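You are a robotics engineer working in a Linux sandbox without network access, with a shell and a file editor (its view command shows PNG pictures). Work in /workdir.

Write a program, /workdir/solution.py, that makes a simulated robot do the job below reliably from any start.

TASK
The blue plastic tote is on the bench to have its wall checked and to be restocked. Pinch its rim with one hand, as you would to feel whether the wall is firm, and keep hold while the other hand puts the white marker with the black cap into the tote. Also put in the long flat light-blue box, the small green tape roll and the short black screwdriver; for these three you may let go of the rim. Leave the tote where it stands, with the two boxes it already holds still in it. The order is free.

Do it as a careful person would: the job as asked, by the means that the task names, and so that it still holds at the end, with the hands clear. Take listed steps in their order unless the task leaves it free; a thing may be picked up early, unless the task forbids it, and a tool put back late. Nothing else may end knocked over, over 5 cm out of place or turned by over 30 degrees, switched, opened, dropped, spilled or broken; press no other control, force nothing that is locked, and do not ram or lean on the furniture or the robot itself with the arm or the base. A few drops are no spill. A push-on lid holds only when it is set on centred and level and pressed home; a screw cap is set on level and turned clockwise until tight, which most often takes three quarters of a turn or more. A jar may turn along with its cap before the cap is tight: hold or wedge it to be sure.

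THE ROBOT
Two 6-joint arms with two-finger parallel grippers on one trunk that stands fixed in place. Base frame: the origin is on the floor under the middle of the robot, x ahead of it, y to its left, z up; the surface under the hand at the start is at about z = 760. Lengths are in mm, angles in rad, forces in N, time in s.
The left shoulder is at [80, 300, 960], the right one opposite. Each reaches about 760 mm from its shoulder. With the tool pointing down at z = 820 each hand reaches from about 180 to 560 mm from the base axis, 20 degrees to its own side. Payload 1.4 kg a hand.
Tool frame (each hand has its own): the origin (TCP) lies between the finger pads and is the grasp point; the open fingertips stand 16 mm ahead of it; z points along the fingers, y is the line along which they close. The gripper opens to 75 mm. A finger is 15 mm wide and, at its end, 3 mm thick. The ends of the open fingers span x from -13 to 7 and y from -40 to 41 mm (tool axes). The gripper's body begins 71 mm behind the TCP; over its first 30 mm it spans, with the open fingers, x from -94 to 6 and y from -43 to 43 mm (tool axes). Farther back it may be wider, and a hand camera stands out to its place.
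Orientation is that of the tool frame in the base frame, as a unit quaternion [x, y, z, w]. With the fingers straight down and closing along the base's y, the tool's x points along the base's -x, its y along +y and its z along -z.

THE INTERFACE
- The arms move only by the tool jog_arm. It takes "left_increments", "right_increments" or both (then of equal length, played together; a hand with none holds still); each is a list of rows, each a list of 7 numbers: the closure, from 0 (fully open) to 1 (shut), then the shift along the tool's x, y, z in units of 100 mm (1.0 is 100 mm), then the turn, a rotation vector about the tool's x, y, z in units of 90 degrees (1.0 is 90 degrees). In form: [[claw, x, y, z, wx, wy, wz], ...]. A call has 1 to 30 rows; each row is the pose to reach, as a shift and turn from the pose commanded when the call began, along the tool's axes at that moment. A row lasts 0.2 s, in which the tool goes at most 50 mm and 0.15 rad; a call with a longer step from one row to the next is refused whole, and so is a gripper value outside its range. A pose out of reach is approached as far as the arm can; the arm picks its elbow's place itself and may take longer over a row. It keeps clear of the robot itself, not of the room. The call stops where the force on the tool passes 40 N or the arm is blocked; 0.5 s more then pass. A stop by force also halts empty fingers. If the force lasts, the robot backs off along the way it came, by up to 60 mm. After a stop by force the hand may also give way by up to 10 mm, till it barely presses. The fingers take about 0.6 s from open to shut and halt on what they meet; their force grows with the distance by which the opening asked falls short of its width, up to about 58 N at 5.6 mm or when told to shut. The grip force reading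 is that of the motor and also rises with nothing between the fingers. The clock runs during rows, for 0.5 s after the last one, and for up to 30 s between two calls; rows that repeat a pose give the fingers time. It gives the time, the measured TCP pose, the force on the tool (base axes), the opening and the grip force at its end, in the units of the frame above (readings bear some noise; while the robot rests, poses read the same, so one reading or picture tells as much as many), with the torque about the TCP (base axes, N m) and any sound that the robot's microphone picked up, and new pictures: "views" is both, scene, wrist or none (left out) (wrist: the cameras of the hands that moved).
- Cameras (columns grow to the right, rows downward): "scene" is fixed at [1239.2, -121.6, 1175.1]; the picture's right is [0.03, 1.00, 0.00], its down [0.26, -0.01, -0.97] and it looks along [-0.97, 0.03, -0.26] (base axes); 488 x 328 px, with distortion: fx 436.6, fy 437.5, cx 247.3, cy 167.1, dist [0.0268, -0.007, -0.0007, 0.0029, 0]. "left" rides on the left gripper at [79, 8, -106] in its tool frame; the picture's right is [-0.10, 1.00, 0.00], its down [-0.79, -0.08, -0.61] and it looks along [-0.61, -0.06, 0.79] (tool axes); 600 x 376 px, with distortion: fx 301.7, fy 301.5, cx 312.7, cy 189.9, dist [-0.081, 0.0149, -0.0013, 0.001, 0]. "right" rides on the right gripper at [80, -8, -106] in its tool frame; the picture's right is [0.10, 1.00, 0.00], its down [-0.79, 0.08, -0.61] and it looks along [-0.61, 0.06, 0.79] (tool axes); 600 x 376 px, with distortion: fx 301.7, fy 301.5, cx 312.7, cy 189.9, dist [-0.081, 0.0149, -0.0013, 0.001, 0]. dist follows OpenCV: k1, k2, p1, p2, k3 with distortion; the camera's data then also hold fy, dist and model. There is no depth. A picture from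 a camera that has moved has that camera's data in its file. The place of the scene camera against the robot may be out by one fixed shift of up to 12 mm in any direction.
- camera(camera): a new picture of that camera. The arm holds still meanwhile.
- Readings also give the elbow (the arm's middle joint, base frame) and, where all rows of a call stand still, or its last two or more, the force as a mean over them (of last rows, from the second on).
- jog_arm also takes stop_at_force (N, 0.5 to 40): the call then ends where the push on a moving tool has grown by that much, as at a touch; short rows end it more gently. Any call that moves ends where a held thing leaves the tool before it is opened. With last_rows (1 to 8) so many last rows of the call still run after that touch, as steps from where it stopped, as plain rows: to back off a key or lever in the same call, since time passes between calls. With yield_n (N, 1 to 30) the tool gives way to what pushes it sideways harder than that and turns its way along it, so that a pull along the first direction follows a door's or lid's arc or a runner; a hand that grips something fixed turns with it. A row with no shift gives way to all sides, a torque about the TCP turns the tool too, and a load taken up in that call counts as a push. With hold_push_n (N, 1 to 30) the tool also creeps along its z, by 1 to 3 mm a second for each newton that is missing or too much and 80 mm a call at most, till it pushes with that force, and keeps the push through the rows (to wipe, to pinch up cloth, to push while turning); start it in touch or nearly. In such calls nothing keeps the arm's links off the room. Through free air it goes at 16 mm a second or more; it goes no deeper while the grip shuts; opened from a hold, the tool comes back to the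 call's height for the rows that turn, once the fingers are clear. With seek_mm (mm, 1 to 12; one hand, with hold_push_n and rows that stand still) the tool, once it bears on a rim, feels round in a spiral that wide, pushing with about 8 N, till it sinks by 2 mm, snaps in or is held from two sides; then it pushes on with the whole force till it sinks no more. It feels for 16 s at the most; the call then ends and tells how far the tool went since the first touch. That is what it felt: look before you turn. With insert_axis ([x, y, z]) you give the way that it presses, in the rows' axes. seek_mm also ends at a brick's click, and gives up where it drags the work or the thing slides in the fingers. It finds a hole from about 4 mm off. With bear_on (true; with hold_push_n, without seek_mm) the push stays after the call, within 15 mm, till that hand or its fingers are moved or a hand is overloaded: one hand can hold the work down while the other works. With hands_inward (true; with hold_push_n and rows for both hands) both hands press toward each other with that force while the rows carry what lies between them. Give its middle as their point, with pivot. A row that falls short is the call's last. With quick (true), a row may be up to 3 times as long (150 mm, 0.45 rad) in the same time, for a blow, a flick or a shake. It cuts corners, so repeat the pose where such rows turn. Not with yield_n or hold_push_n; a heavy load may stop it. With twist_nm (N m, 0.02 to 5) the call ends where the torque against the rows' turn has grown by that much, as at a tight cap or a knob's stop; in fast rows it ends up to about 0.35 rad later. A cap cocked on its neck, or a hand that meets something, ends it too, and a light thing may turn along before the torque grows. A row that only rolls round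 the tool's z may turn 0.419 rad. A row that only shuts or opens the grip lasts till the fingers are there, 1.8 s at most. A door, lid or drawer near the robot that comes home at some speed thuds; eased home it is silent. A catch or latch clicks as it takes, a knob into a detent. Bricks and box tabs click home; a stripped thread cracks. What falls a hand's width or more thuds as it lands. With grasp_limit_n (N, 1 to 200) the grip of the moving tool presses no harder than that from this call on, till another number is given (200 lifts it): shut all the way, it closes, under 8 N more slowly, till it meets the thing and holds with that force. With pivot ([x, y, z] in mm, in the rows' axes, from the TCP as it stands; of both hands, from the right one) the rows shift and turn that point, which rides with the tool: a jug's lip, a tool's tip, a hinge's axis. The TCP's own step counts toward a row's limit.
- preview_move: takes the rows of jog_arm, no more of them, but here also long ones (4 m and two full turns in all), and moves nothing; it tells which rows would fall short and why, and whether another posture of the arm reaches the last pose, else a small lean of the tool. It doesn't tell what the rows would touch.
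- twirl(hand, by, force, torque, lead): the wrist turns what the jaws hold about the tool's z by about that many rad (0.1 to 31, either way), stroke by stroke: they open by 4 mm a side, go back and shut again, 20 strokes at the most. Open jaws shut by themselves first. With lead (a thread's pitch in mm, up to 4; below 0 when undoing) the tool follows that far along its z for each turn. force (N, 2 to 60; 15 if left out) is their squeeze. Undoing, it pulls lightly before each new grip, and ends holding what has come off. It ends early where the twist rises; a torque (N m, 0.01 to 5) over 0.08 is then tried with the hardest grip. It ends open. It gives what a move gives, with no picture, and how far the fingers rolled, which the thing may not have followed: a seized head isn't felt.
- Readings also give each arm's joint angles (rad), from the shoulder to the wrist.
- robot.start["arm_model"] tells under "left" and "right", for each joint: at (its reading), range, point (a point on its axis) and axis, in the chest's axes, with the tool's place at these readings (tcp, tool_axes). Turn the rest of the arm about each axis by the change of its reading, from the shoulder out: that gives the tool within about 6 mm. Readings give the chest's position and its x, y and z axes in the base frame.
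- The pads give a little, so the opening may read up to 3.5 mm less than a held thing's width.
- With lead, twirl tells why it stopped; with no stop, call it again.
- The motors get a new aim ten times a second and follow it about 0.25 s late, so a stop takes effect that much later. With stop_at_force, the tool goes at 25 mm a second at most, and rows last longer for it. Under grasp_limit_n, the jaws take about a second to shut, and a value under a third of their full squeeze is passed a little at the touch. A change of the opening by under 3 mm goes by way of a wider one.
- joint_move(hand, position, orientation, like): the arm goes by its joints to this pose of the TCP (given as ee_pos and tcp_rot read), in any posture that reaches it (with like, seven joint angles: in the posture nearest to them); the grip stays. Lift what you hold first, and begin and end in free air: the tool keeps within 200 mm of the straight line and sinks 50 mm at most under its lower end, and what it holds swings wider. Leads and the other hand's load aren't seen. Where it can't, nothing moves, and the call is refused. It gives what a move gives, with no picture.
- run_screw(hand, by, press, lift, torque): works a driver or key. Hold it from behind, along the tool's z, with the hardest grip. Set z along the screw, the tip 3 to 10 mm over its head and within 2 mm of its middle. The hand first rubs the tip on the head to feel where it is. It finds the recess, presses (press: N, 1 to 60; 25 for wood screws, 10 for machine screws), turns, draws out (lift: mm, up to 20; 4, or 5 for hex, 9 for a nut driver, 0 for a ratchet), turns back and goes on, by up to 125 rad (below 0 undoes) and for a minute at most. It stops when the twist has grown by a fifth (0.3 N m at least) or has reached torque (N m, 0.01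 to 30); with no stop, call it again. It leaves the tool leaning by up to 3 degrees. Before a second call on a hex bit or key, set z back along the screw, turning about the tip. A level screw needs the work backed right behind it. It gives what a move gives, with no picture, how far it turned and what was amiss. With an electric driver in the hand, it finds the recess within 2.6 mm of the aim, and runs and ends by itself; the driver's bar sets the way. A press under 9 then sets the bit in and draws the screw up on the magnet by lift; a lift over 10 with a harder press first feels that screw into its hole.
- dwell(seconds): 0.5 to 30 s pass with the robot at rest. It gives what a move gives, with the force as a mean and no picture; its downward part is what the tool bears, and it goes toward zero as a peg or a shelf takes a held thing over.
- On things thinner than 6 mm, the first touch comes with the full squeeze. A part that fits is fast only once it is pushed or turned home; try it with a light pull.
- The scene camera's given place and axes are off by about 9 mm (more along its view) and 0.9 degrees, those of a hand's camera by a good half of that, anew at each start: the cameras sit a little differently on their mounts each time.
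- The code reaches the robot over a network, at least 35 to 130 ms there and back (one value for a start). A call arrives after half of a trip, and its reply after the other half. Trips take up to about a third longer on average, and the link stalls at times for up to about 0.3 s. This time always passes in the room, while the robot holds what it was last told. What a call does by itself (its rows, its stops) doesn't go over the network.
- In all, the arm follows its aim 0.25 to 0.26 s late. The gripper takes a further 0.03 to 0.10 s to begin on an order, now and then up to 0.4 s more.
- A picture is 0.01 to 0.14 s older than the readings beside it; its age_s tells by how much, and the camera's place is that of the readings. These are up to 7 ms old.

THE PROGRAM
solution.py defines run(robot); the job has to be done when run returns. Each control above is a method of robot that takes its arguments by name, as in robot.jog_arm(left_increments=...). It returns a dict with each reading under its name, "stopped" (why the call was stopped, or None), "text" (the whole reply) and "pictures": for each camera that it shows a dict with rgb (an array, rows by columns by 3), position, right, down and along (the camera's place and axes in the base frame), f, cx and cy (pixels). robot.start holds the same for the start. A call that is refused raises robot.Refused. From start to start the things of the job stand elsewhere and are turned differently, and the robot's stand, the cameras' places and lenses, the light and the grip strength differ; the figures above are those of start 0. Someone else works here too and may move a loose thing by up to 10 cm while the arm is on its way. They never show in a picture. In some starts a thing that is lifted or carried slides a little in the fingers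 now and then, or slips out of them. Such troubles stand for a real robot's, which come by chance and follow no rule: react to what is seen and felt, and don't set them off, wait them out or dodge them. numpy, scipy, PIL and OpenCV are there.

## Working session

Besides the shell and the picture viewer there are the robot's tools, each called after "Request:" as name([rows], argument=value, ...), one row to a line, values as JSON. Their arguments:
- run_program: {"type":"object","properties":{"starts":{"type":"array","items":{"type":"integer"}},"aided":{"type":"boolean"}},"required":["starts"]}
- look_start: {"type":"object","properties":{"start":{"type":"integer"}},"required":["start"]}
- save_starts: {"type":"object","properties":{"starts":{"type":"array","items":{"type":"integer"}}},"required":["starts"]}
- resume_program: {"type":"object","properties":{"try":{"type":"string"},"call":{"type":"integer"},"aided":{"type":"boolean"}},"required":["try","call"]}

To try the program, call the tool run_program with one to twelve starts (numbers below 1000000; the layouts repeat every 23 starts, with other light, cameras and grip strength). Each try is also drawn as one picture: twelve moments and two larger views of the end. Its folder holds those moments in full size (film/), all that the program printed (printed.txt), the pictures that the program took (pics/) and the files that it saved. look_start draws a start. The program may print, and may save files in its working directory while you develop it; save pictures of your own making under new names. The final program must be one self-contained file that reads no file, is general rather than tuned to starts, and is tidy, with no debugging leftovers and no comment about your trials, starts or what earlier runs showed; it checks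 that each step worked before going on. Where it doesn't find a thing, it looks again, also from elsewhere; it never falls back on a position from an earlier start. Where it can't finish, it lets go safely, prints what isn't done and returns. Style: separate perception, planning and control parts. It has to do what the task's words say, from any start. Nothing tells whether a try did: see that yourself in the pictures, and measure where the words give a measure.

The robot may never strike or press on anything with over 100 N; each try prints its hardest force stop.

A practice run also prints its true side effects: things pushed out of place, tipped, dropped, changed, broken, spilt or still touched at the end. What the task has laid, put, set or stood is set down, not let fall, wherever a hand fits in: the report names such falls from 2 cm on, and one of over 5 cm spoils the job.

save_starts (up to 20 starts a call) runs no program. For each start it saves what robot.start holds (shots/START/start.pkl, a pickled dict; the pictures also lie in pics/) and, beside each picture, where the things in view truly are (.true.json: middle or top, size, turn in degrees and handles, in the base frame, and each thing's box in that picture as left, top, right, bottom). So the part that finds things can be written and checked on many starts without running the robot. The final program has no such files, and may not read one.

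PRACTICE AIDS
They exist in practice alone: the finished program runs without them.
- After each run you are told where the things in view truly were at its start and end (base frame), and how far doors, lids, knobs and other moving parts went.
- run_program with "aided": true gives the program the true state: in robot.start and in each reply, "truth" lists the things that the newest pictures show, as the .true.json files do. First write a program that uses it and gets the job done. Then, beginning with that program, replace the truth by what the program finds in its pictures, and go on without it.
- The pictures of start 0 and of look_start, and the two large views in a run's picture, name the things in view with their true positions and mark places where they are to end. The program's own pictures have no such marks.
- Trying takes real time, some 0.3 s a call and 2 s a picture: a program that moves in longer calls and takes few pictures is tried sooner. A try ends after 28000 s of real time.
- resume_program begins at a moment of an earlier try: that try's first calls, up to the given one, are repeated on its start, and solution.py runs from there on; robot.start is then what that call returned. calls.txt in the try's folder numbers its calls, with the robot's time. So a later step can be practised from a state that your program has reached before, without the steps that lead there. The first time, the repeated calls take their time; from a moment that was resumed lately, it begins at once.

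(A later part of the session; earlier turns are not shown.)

View /workdir/dev/z.png

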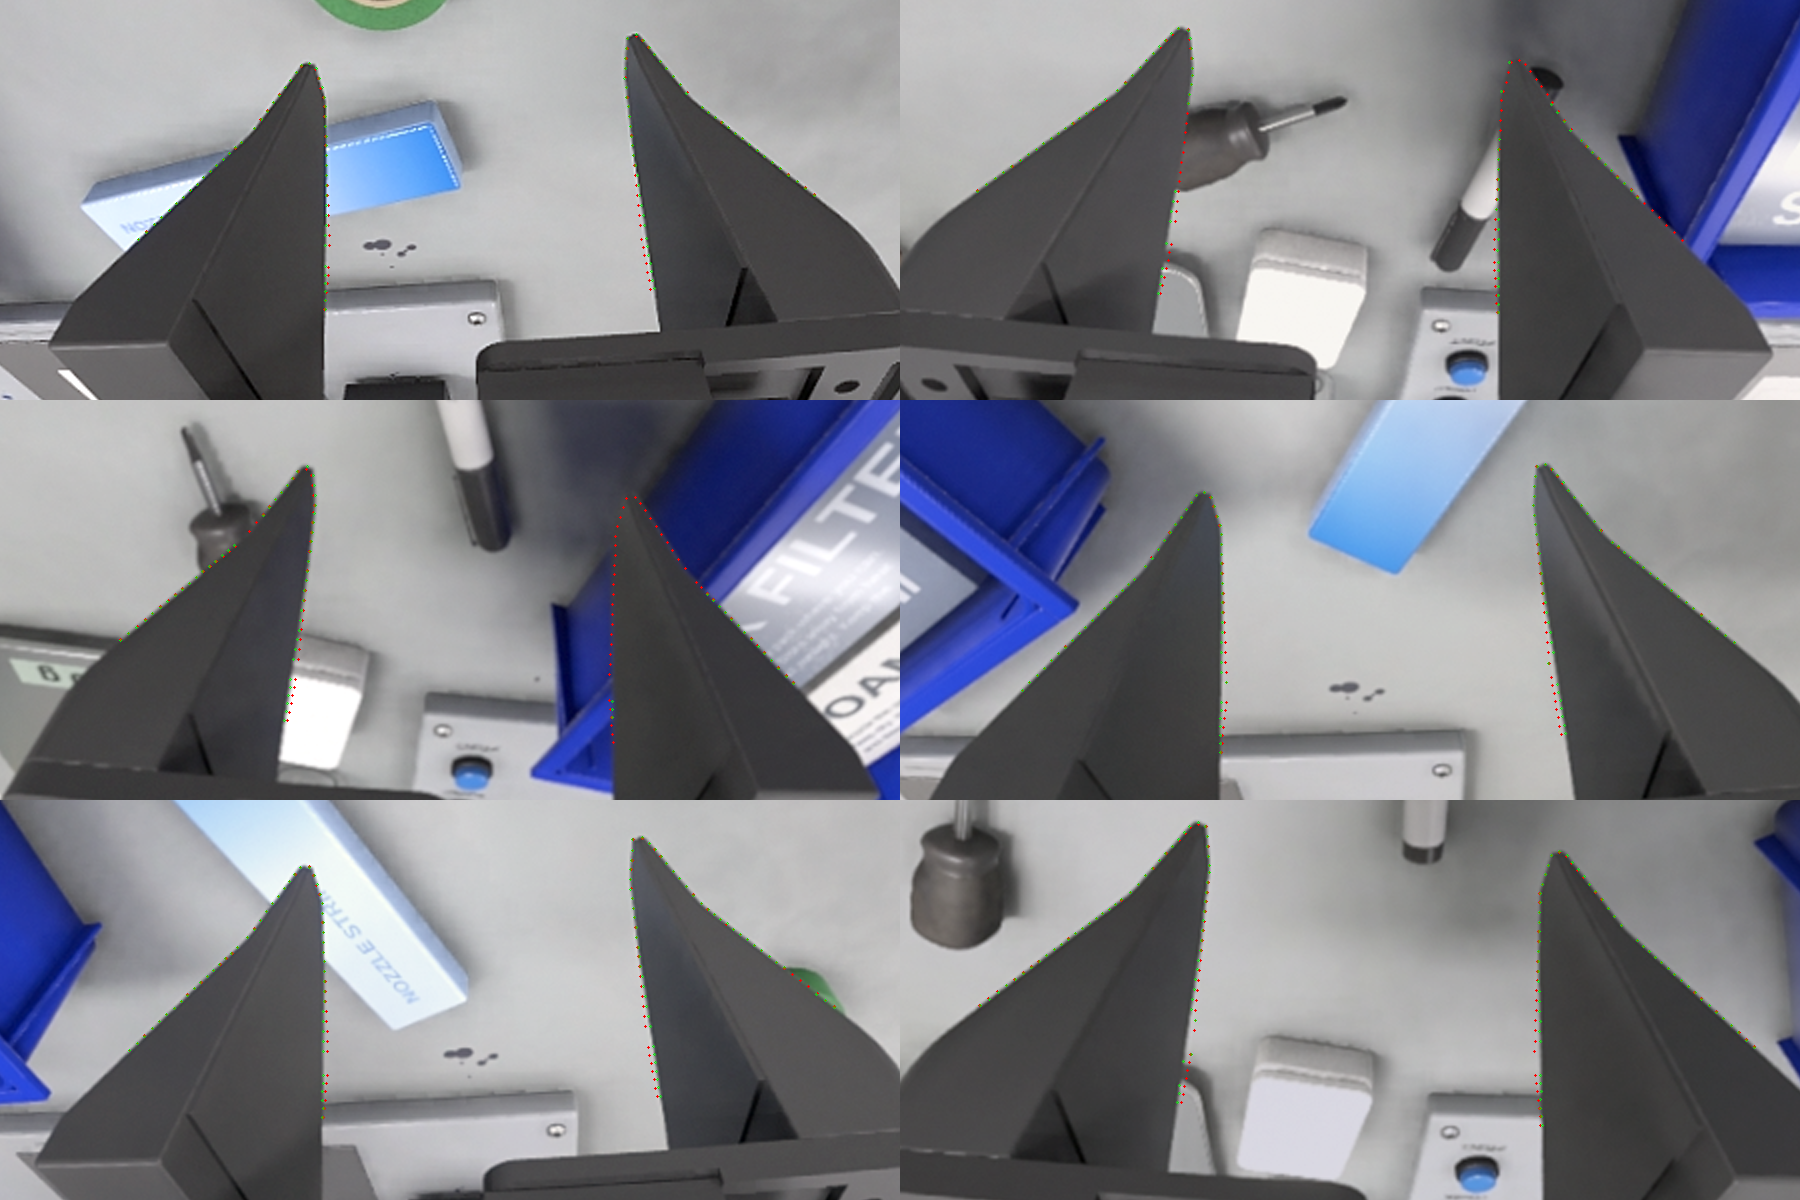

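```bash
cd /workdir; ls; ls dev runs; cat dev/lib0.py
```

```text
dev
pics
runs
shots
solution.py
start0
dev:
cal1.pkl
cal1.py
camerr.py
lib0.py
lm.png
lm.py
m_left_0.png
m_right_0.png
m_scene_0.png
m_scene_12.png
mont.py
mount.py
obst.py
ov.py
prof.py
shape.py
tab.py
tri.py
z.png
z.py
zg.py

runs:
003_start0
004_start4
import numpy as np, cv2
from scipy.spatial.transform import Rotation
def pose(R=None,p=(0,0,0)):
    T=np.eye(4); T[:3,3]=p
    if R is not None: T[:3,:3]=R
    return T
def rot(v): return Rotation.from_rotvec(v).as_matrix()
def twist(x): return pose(rot(x[3:6]),x[:3])
def inv(T): return pose(T[:3,:3].T,-T[:3,:3].T@T[:3,3])
def apply(T,P): return np.asarray(P,float)@T[:3,:3].T+T[:3,3]
def flat(x,y,yaw,z=760): return pose(rot([0,0,yaw]),[x,y,z])
def cuboid(x,y,z): return np.array([[a,b,c] for a in x for b in y for c in z],float)
def lathe(prof,h,n=24):
    a=np.arange(n)*2*np.pi/n
    return np.array([[x,r*np.cos(t),h+r*np.sin(t)] for x,r in prof for t in a])
def disc(r,zs,n=48):
    a=np.arange(n)*2*np.pi/n
    return np.array([[r*np.cos(t),r*np.sin(t),z] for z in zs for t in a])
def ramp(v,a,b): return np.clip((v-a)/(b-a),0,1)
class View:
    def __init__(s,pic,rgb=None):
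        s.pic=pic
        s.T=pose(Rotation.from_matrix(np.array([pic['right'],pic['down'],pic['along']]).T).as_matrix(),pic['position'])
        im=(pic['rgb'] if rgb is None else rgb).astype(np.float32)
        lum=im.mean(2); sat=(im.max(2)-im.min(2))/(im.max(2)+1)
        m=(sat<0.3)&(lum>np.percentile(lum,55))&(im.max(2)<250)
        s.im=im/np.median(im[m],0)
        s.valid=np.ones(lum.shape,np.uint8)
    def pix(s,Q):
        p=s.pic; z=np.maximum(Q[...,2],1); x=Q[...,0]/z; y=Q[...,1]/z; r=x*x+y*y
        k1,k2,p1,p2,k3=p['dist']; g=1+r*(k1+r*(k2+r*k3))
        return np.stack([p['f']*(x*g+2*p1*x*y+p2*(r+2*x*x))+p['cx'],p['fy']*(y*g+p1*(r+2*y*y)+2*p2*x*y)+p['cy']],-1)
def sample(im,uv,border=cv2.BORDER_REPLICATE):
    uv=np.clip(uv,-1e4,1e4).astype(np.float32)
    return cv2.remap(im,uv[...,0],uv[...,1],cv2.INTER_LINEAR,borderMode=border)
def f_blue(c): return ramp((c[...,2]-np.maximum(c[...,0],c[...,1]))/(c[...,2]+0.05),0.25,0.6)
def f_green(c): return ramp((c[...,1]-np.maximum(c[...,0],c[...,2]))/(c[...,1]+0.05),0.05,0.3)
def f_dark(c): return -2*c.mean(-1)
def f_bright(c): return 2*c.mean(-1)
def f_box(c): return 2*(c[...,2]+np.clip(c[...,2]-c[...,0],0,1))
def f_notblue(c): return -f_blue(c)
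def f_notgreen(c): return -f_green(c)
def outline(view,T,P,step=5):
    Q=apply(T,P); q=Q[:,:2]/np.maximum(Q[:,2:],10)
    idx=cv2.convexHull(q.astype(np.float32),returnPoints=False)[:,0]
    A=P[np.r_[idx,idx[0]]]; a=q[np.r_[idx,idx[0]]]
    L=np.r_[0,np.cumsum(np.minimum(np.linalg.norm(np.diff(a,axis=0),axis=1)*view.pic['f'],900))]
    t=np.arange(step/2,L[-1],step); k=np.searchsorted(L,t)-1
    S=A[k]+(A[k+1]-A[k])*((t-L[k])/(L[k+1]-L[k]))[:,None]
    d=A[k+1]-A[k]; d/=np.linalg.norm(d,axis=1)[:,None]
    uv=view.pix(apply(T,S)); tg=view.pix(apply(T,S+0.1*d))-uv
    n=np.c_[tg[:,1],-tg[:,0]]; n/=np.linalg.norm(n,axis=1)[:,None]+1e-12
    return S,uv,n,q[idx]
def inside(hull,q,margin=0):
    e=np.roll(hull,-1,0)-hull; n=np.c_[e[:,1],-e[:,0]]; n/=np.linalg.norm(n,axis=1)[:,None]+1e-12
    return ((q@n.T-(hull*n).sum(1))<margin).all(1)
def edges(view,uv,n,feat,reach):
    s=np.arange(-reach-3,reach+3.01,0.5)
    pts=uv[:,None]+n[:,None]*s[None,:,None]; t=np.c_[-n[:,1],n[:,0]][:,None]
    c=(sample(view.im,pts)+sample(view.im,pts+t)+sample(view.im,pts-t))/3
    ok=sample(view.valid,pts,cv2.BORDER_CONSTANT)>0
    g=np.linalg.norm(c[:,8:-4]-c[:,4:-8],axis=-1); f=feat(c)
    gate=np.clip(f[:,:-12]-f[:,12:],0,1)*(ok[:,:-12]&ok[:,12:])
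    s=s[6:-6]
    peak=np.zeros_like(g,bool); peak[:,1:-1]=(g[:,1:-1]>=g[:,2:])&(g[:,1:-1]>g[:,:-2])
    sc=np.sqrt(g)*gate*peak*np.exp(-0.5*(s/reach)**2)
    k=np.clip(sc.argmax(1),1,len(s)-2); i=np.arange(len(k))
    a,b,c=g[i,k-1],g[i,k],g[i,k+1]
    off=s[k]+0.5*np.clip(0.5*(a-c)/np.minimum(a-2*b+c,-1e-6),-1,1)
    return off,ramp(sc[i,k],0.03,0.25),ok[:,len(ok[0])//2]
def measure(view,T,parts,reach):
    outs=[outline(view,T,P) for P,_,_ in parts]
    res=[(np.zeros((0,3)),np.zeros((0,2)),np.zeros((0,2)),np.zeros(0))]
    for i,((P,feat,hide),(S,uv,n,_)) in enumerate(zip(parts,outs)):
        Q=apply(T,S); q=Q[:,:2]/np.maximum(Q[:,2:],10); keep=Q[:,2]>20
        for j in hide:
            if callable(j): keep&=j(S,inv(T)[:3,3])
            else: keep&=~inside(outs[j][3],q,1.5/view.pic['f'])
        if not keep.any(): continue
        off,w,ok=edges(view,uv[keep],n[keep],feat,reach)
        res.append((S[keep][ok],(uv[keep]+n[keep]*off[:,None])[ok],n[keep][ok],w[ok]))
    return [np.concatenate(a) for a in zip(*res)]
def tote_rim_only(S,eye): return (S[:,2]>80)|(S[:,2]<0.5)
def box_seen(S,eye):
    X=S+(eye-S)*((88-S[:,2:])/(eye[2]-S[:,2:]))
    return (np.abs(X[:,0])<88)&(np.abs(X[:,1])<126)&(np.abs(S[:,0])>8)
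MODELS={
 'blue tote':[(cuboid([-104,104],[-142,142],[84,88]),f_blue,[1]),(cuboid([-95,95],[-133,133],[0,84]),f_blue,[0,lambda S,e:S[:,2]<-1]),
    (cuboid([4,82],[-110,110],[66]),f_notblue,[box_seen]),(cuboid([-82,-4],[-95,115],[66]),f_notblue,[box_seen])],
 'nozzle strip box':[(cuboid([-102.5,102.5],[-23,23],[20]),f_box,[]),(cuboid([-102.5,102.5],[-23,23],[0,20]),f_box,[0])],
 'insulating tape':[(disc(31,[0,19]),f_green,[]),(disc(19,[19]),f_notgreen,[])],
 'marker pen':[(lathe([(25,9),(67.5,8.5)],9),f_dark,[]),(lathe([(-67.5,8),(-59,8)],9),f_dark,[2]),(lathe([(-59,8.5),(25,8.5)],9),f_bright,[0,1])],
 'stubby screwdriver':[(lathe([(-47.5,11),(-43,16),(-35,17),(-12,16.5),(-5,12),(4,12)],16.5),f_dark,[1]),(lathe([(4,3),(47.5,3)],16.5),f_dark,[0])],
}
def grip_mask(view,Tcam_tool,gap,grow=6):
    g=gap/2; m=np.zeros_like(view.valid)
    for sg in(-1,1):
        for P in [[(7,g,16),(7,g+2.5,16),(-4,g,16),(-4,g+2.5,16),(7,g+7.5,-10),(7,g,-10),(-32,g,-10),(-32,g+7.5,-10)],
                  [(7,g+7.5,-10),(7,g,-10),(-32,g,-10),(7,g+25,-49),(7,g+25,-66),(7,g,-66),(-94,g,-49),(-94,g,-66),(-94,g+25,-66)],
                  cuboid([-94,7],[-1,max(g+25,50)],[-57,-82])]:
            S,uv,_,_=outline(view,Tcam_tool,np.array(P,float)*[1,sg,1])
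            cv2.fillPoly(m,[np.clip(uv,-2000,2000).astype(np.int32)],1)
    return cv2.dilate(m,np.ones((2*grow+1,)*2,np.uint8))
def fit(view,items,x0,sig,reaches=(20,12,8,5,3,3)):
    """items: list of (parts, fn x->T cam<-obj)"""
    x=np.array(x0,float); sig=np.array(sig,float)
    for reach in reaches:
        M=[measure(view,fn(x),parts,reach) for parts,fn in items]
        def res(x): return np.concatenate([((view.pix(apply(fn(x),S))-uv)*n).sum(1) for (S,uv,n,w),(_,fn) in zip(M,items)])
        w0=np.concatenate([m[3] for m in M])
        for sc in (reach/2,reach/3,reach/4):
            r=res(x); J=np.array([(res(x+np.eye(len(x))[i]*sig[i]*1e-3)-r)*1e3 for i in range(len(x))]).T
            w=w0/(1+(r/max(sc,0.7))**2)**2/4
            H=J.T@(J*w[:,None])+np.eye(len(x))
            x=x-sig*np.linalg.solve(H,J.T@(w*r)+(x-x0)/sig)
    r=res(x)
    return x,np.linalg.inv(H)*np.outer(sig,sig),((np.abs(r)<1.5)*(w0>0.2)).mean(),M
def draw(view,items,x,M,k=2):
    im=cv2.resize((np.clip(view.im[:,:,::-1]/1.4,0,1)**0.8*255).astype(np.uint8),None,fx=k,fy=k,interpolation=cv2.INTER_CUBIC)
    for (parts,fn),(S,uv,n,w) in zip(items,M):
        for a,b,ww in zip(view.pix(apply(fn(x),S)),uv,w):
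            cv2.circle(im,tuple(np.round((a+0.5)*k-0.5).astype(int).tolist()),1,(0,0,255),-1)
            if ww>0.2: cv2.circle(im,tuple(np.round((b+0.5)*k-0.5).astype(int).tolist()),1,(0,255,0),1)
    return im
```

```bash
cd /workdir; cat dev/mount.py; cat dev/cal1.py; cat solution.py
```

```text
import sys,pickle; sys.path.insert(0,'dev')
from lib0 import *
from scipy.optimize import least_squares
np.set_printoptions(suppress=True,precision=2,linewidth=200)
log=pickle.load(open('runs/003_start0/log.pkl','rb'))
for h in ['left','right']:
    print(h,[np.median(r['pictures'][h]['rgb'][:140].reshape(-1,3),0).astype(int).tolist() for _,_,_,r in log if h in r.get('pictures',{})][:14])
def fingers(g,s):
    tip,kink,zk,base,xp,xm,zm=s
    parts=[]
    for k,sg in enumerate((-1,1)):
        a=np.array([(7,g,16),(7,g+tip,16),(xp,g,16),(xp,g+tip,16),(7,g+kink,zk),(7,g,zk),(-31,g,zk)],float)*[1,sg,1]
        b=np.array([(7,g+kink,zk),(7,g,zk),(-31,g,zk),(7,g+base,-42),(7,g,-42),(xm,g,zm)],float)*[1,sg,1]
        parts+=[(a,f_dark,[lambda S,e:S[:,2]>zk+1]),(b,f_dark,[lambda S,e:(S[:,2]<zk-1)&(S[:,2]>np.where(S[:,0]>6,-40,-25))&((S[:,0]<0)|(np.abs(S[:,1])>g+kink))])]
    return parts
data=[]
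for s in range(40):
    st=pickle.load(open(f'shots/{s}/start.pkl','rb'))
    for h in ['left','right']:
        v=View(st['pictures'][h]); Tt=pose(Rotation.from_quat(st[h+'_tcp_rot']).as_matrix(),st[h+'_ee_pos'])
        data.append((h,v,inv(Tt)@v.T))
for h in ['left','right']:
    C=[c for hh,_,c in data if hh==h]
    print(h,np.mean([c[:3,3] for c in C],0),Rotation.from_matrix([c[:3,:3] for c in C]).mean().as_rotvec(degrees=True))
shape=np.array([2.3,7.3,-10,21,-4,-57,-32])
for it in range(3):
    X=[];MM=[];Q=[];ims=[]
    for h,v,C in data:
        items=[(fingers(37.5,shape),lambda x,C=C: inv(pose(rot(x[3:])@C[:3,:3],C[:3,3]+x[:3])))]
        x,cov,q,M=fit(v,items,np.zeros(6),[3,3,3,.008,.008,.008],(30,20,12,8,5,3,3))
        X.append(x);Q.append(q);MM.append((v,items[0][1](x),M[0]))
        if len(ims)<6: ims.append(draw(v,items,x,M,2)[250:650,150:1050])
    X=np.array(X); print('mean',X.mean(0)*[1,1,1,57,57,57],'sd',X.std(0)*[1,1,1,57,57,57],np.percentile(Q,[0,10,50]))
    def res(s):
        out=[]
        parts=fingers(37.5,s)
        for v,T,(S,uv,n,w) in MM[::2]:
            d=[]
            for P,_,_ in parts:
                S2,u2,n2,_=outline(v,T,P,6)
                D=np.linalg.norm(uv[:,None]-u2[None],axis=2); k=D.argmin(1)
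                d.append(np.where(D.min(1)<12,((uv-u2[k])*n2[k]).sum(1),50))
            out.append(np.clip(np.min(d,0),-4,4)*w)
        return np.concatenate(out)
    r=least_squares(res,shape,loss='cauchy',f_scale=0.7,diff_step=0.01,max_nfev=8); shape=r.x; print(shape,np.sqrt(np.mean(r.fun**2)))
print(np.c_[X*[1,1,1,57,57,57],Q][:24])
cv2.imwrite('dev/z.png',np.hstack([np.vstack(ims[:3]),np.vstack(ims[3:])]))
import sys,pickle; sys.path.insert(0,'dev')
from lib0 import *
np.set_printoptions(suppress=True,precision=1,linewidth=200)
log=pickle.load(open(sys.argv[1],'rb'))
truth={t['name']:t for t in log[0][3]['truth']}
ims=[];out=[]
for h in ['left','right']:
  x0=np.zeros(6)
  for i,(tag,tg,cl,r) in enumerate(log):
    if h not in r.get('pictures',{}): continue
    v=View(r['pictures'][h]); Tt=pose(Rotation.from_quat(r[h+'_tcp_rot']).as_matrix(),r[h+'_ee_pos'])
    C=inv(Tt)@v.T
    v.valid=1-grip_mask(v,inv(C),r[h+'_finger_gap'],14)
    items=[]
    for n,parts in MODELS.items():
        t=truth[n]; To=flat(*t['centre'][:2],np.radians(t['yaw']))
        items.append((parts,lambda x,To=To: inv(Tt@twist(x)@C)@To))
    x,cov,q,M=fit(v,items,np.zeros(6),[10,10,10,.06,.06,.06],(25,20,12,8,5,3,3))
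    print(h,i,tag,x[:3],np.degrees(x[3:]),'sd',np.sqrt(np.diag(cov))*[1,1,1,57,57,57],round(q,2),np.round(r[h+'_joint angles'],2))
    out.append((h,r[h+'_joint angles'],Tt,x,cov,q))
    if i in (2,18,24): ims.append(draw(v,items,x,M,1.5))
pickle.dump(out,open('dev/cal1.pkl','wb'))
cv2.imwrite('dev/z.png',np.hstack([np.vstack(ims[:3]),np.vstack(ims[3:])]))
import numpy as np, pickle
from scipy.spatial.transform import Rotation as Ro
DOWN=np.diag([-1.,1,-1])
def ori(yaw=0,pitch=0,roll=0):
    return Ro.from_euler('z',yaw,degrees=True).as_matrix()@Ro.from_euler('y',-pitch,degrees=True).as_matrix()@Ro.from_euler('x',roll,degrees=True).as_matrix()@DOWN
def run(robot):
    log=[]
    st=dict(robot.start)
    claw={'left':0,'right':0}
    def pose(h): return np.array(st[h+'_ee_pos']),Ro.from_quat(st[h+'_tcp_rot']).as_matrix()
    def go(tg,views='none',tag='',**kw):
        n=1
        for h,(p,R) in tg.items():
            p0,R0=pose(h)
            n=max(n,int(np.ceil(np.linalg.norm(p-p0)/35)),int(np.ceil(Ro.from_matrix(R0.T@R).magnitude()/0.12)))
        a={}
        for h,(p,R) in tg.items():
            p0,R0=pose(h)
            d=R0.T@(np.array(p)-p0)/100; w=Ro.from_matrix(R0.T@R).as_rotvec()/(np.pi/2)
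            a[h+'_increments']=[[claw[h],*map(float,d*k/n),*map(float,w*k/n)] for k in range(1,n+1)]
        r=robot.jog_arm(**a,views=views,**kw)
        st.update(r); log.append((tag,tg,dict(claw),r))
        for h,(p,R) in tg.items():
            p0,R0=pose(h)
            print(tag,h,r['stopped'],round(r['time_s'],1),'err',np.round(p0-p,1),np.round(Ro.from_matrix(R0@R.T).as_rotvec(degrees=True),1),r[h+'_contact_force'],r[h+'_joint angles'])
        return r
    log.append(('start',None,dict(claw),robot.start))
    A=np.array
    # the right hand looks at the left one
    for i,(yl,cl) in enumerate([(0,0),(-45,0),(-90,0),(45,0),(90,0),(90,1),(0,1)]):
        claw['left']=cl; claw['right']=1
        tg={'left':(A([380,170,960.]),ori(yl,0)),'right':(A([380,-120,1080.]),ori(90,50))}
        if i==0:
            go({'left':(A([380,250,1000.]),ori(0,0)),'right':(A([380,-250,1080.]),ori(45,30))},tag='pre')
        go(tg,tag=f'm{i}')
        r=go(tg,views='both',tag=f'c{i}')
    pickle.dump(log,open('log.pkl','wb'))
```

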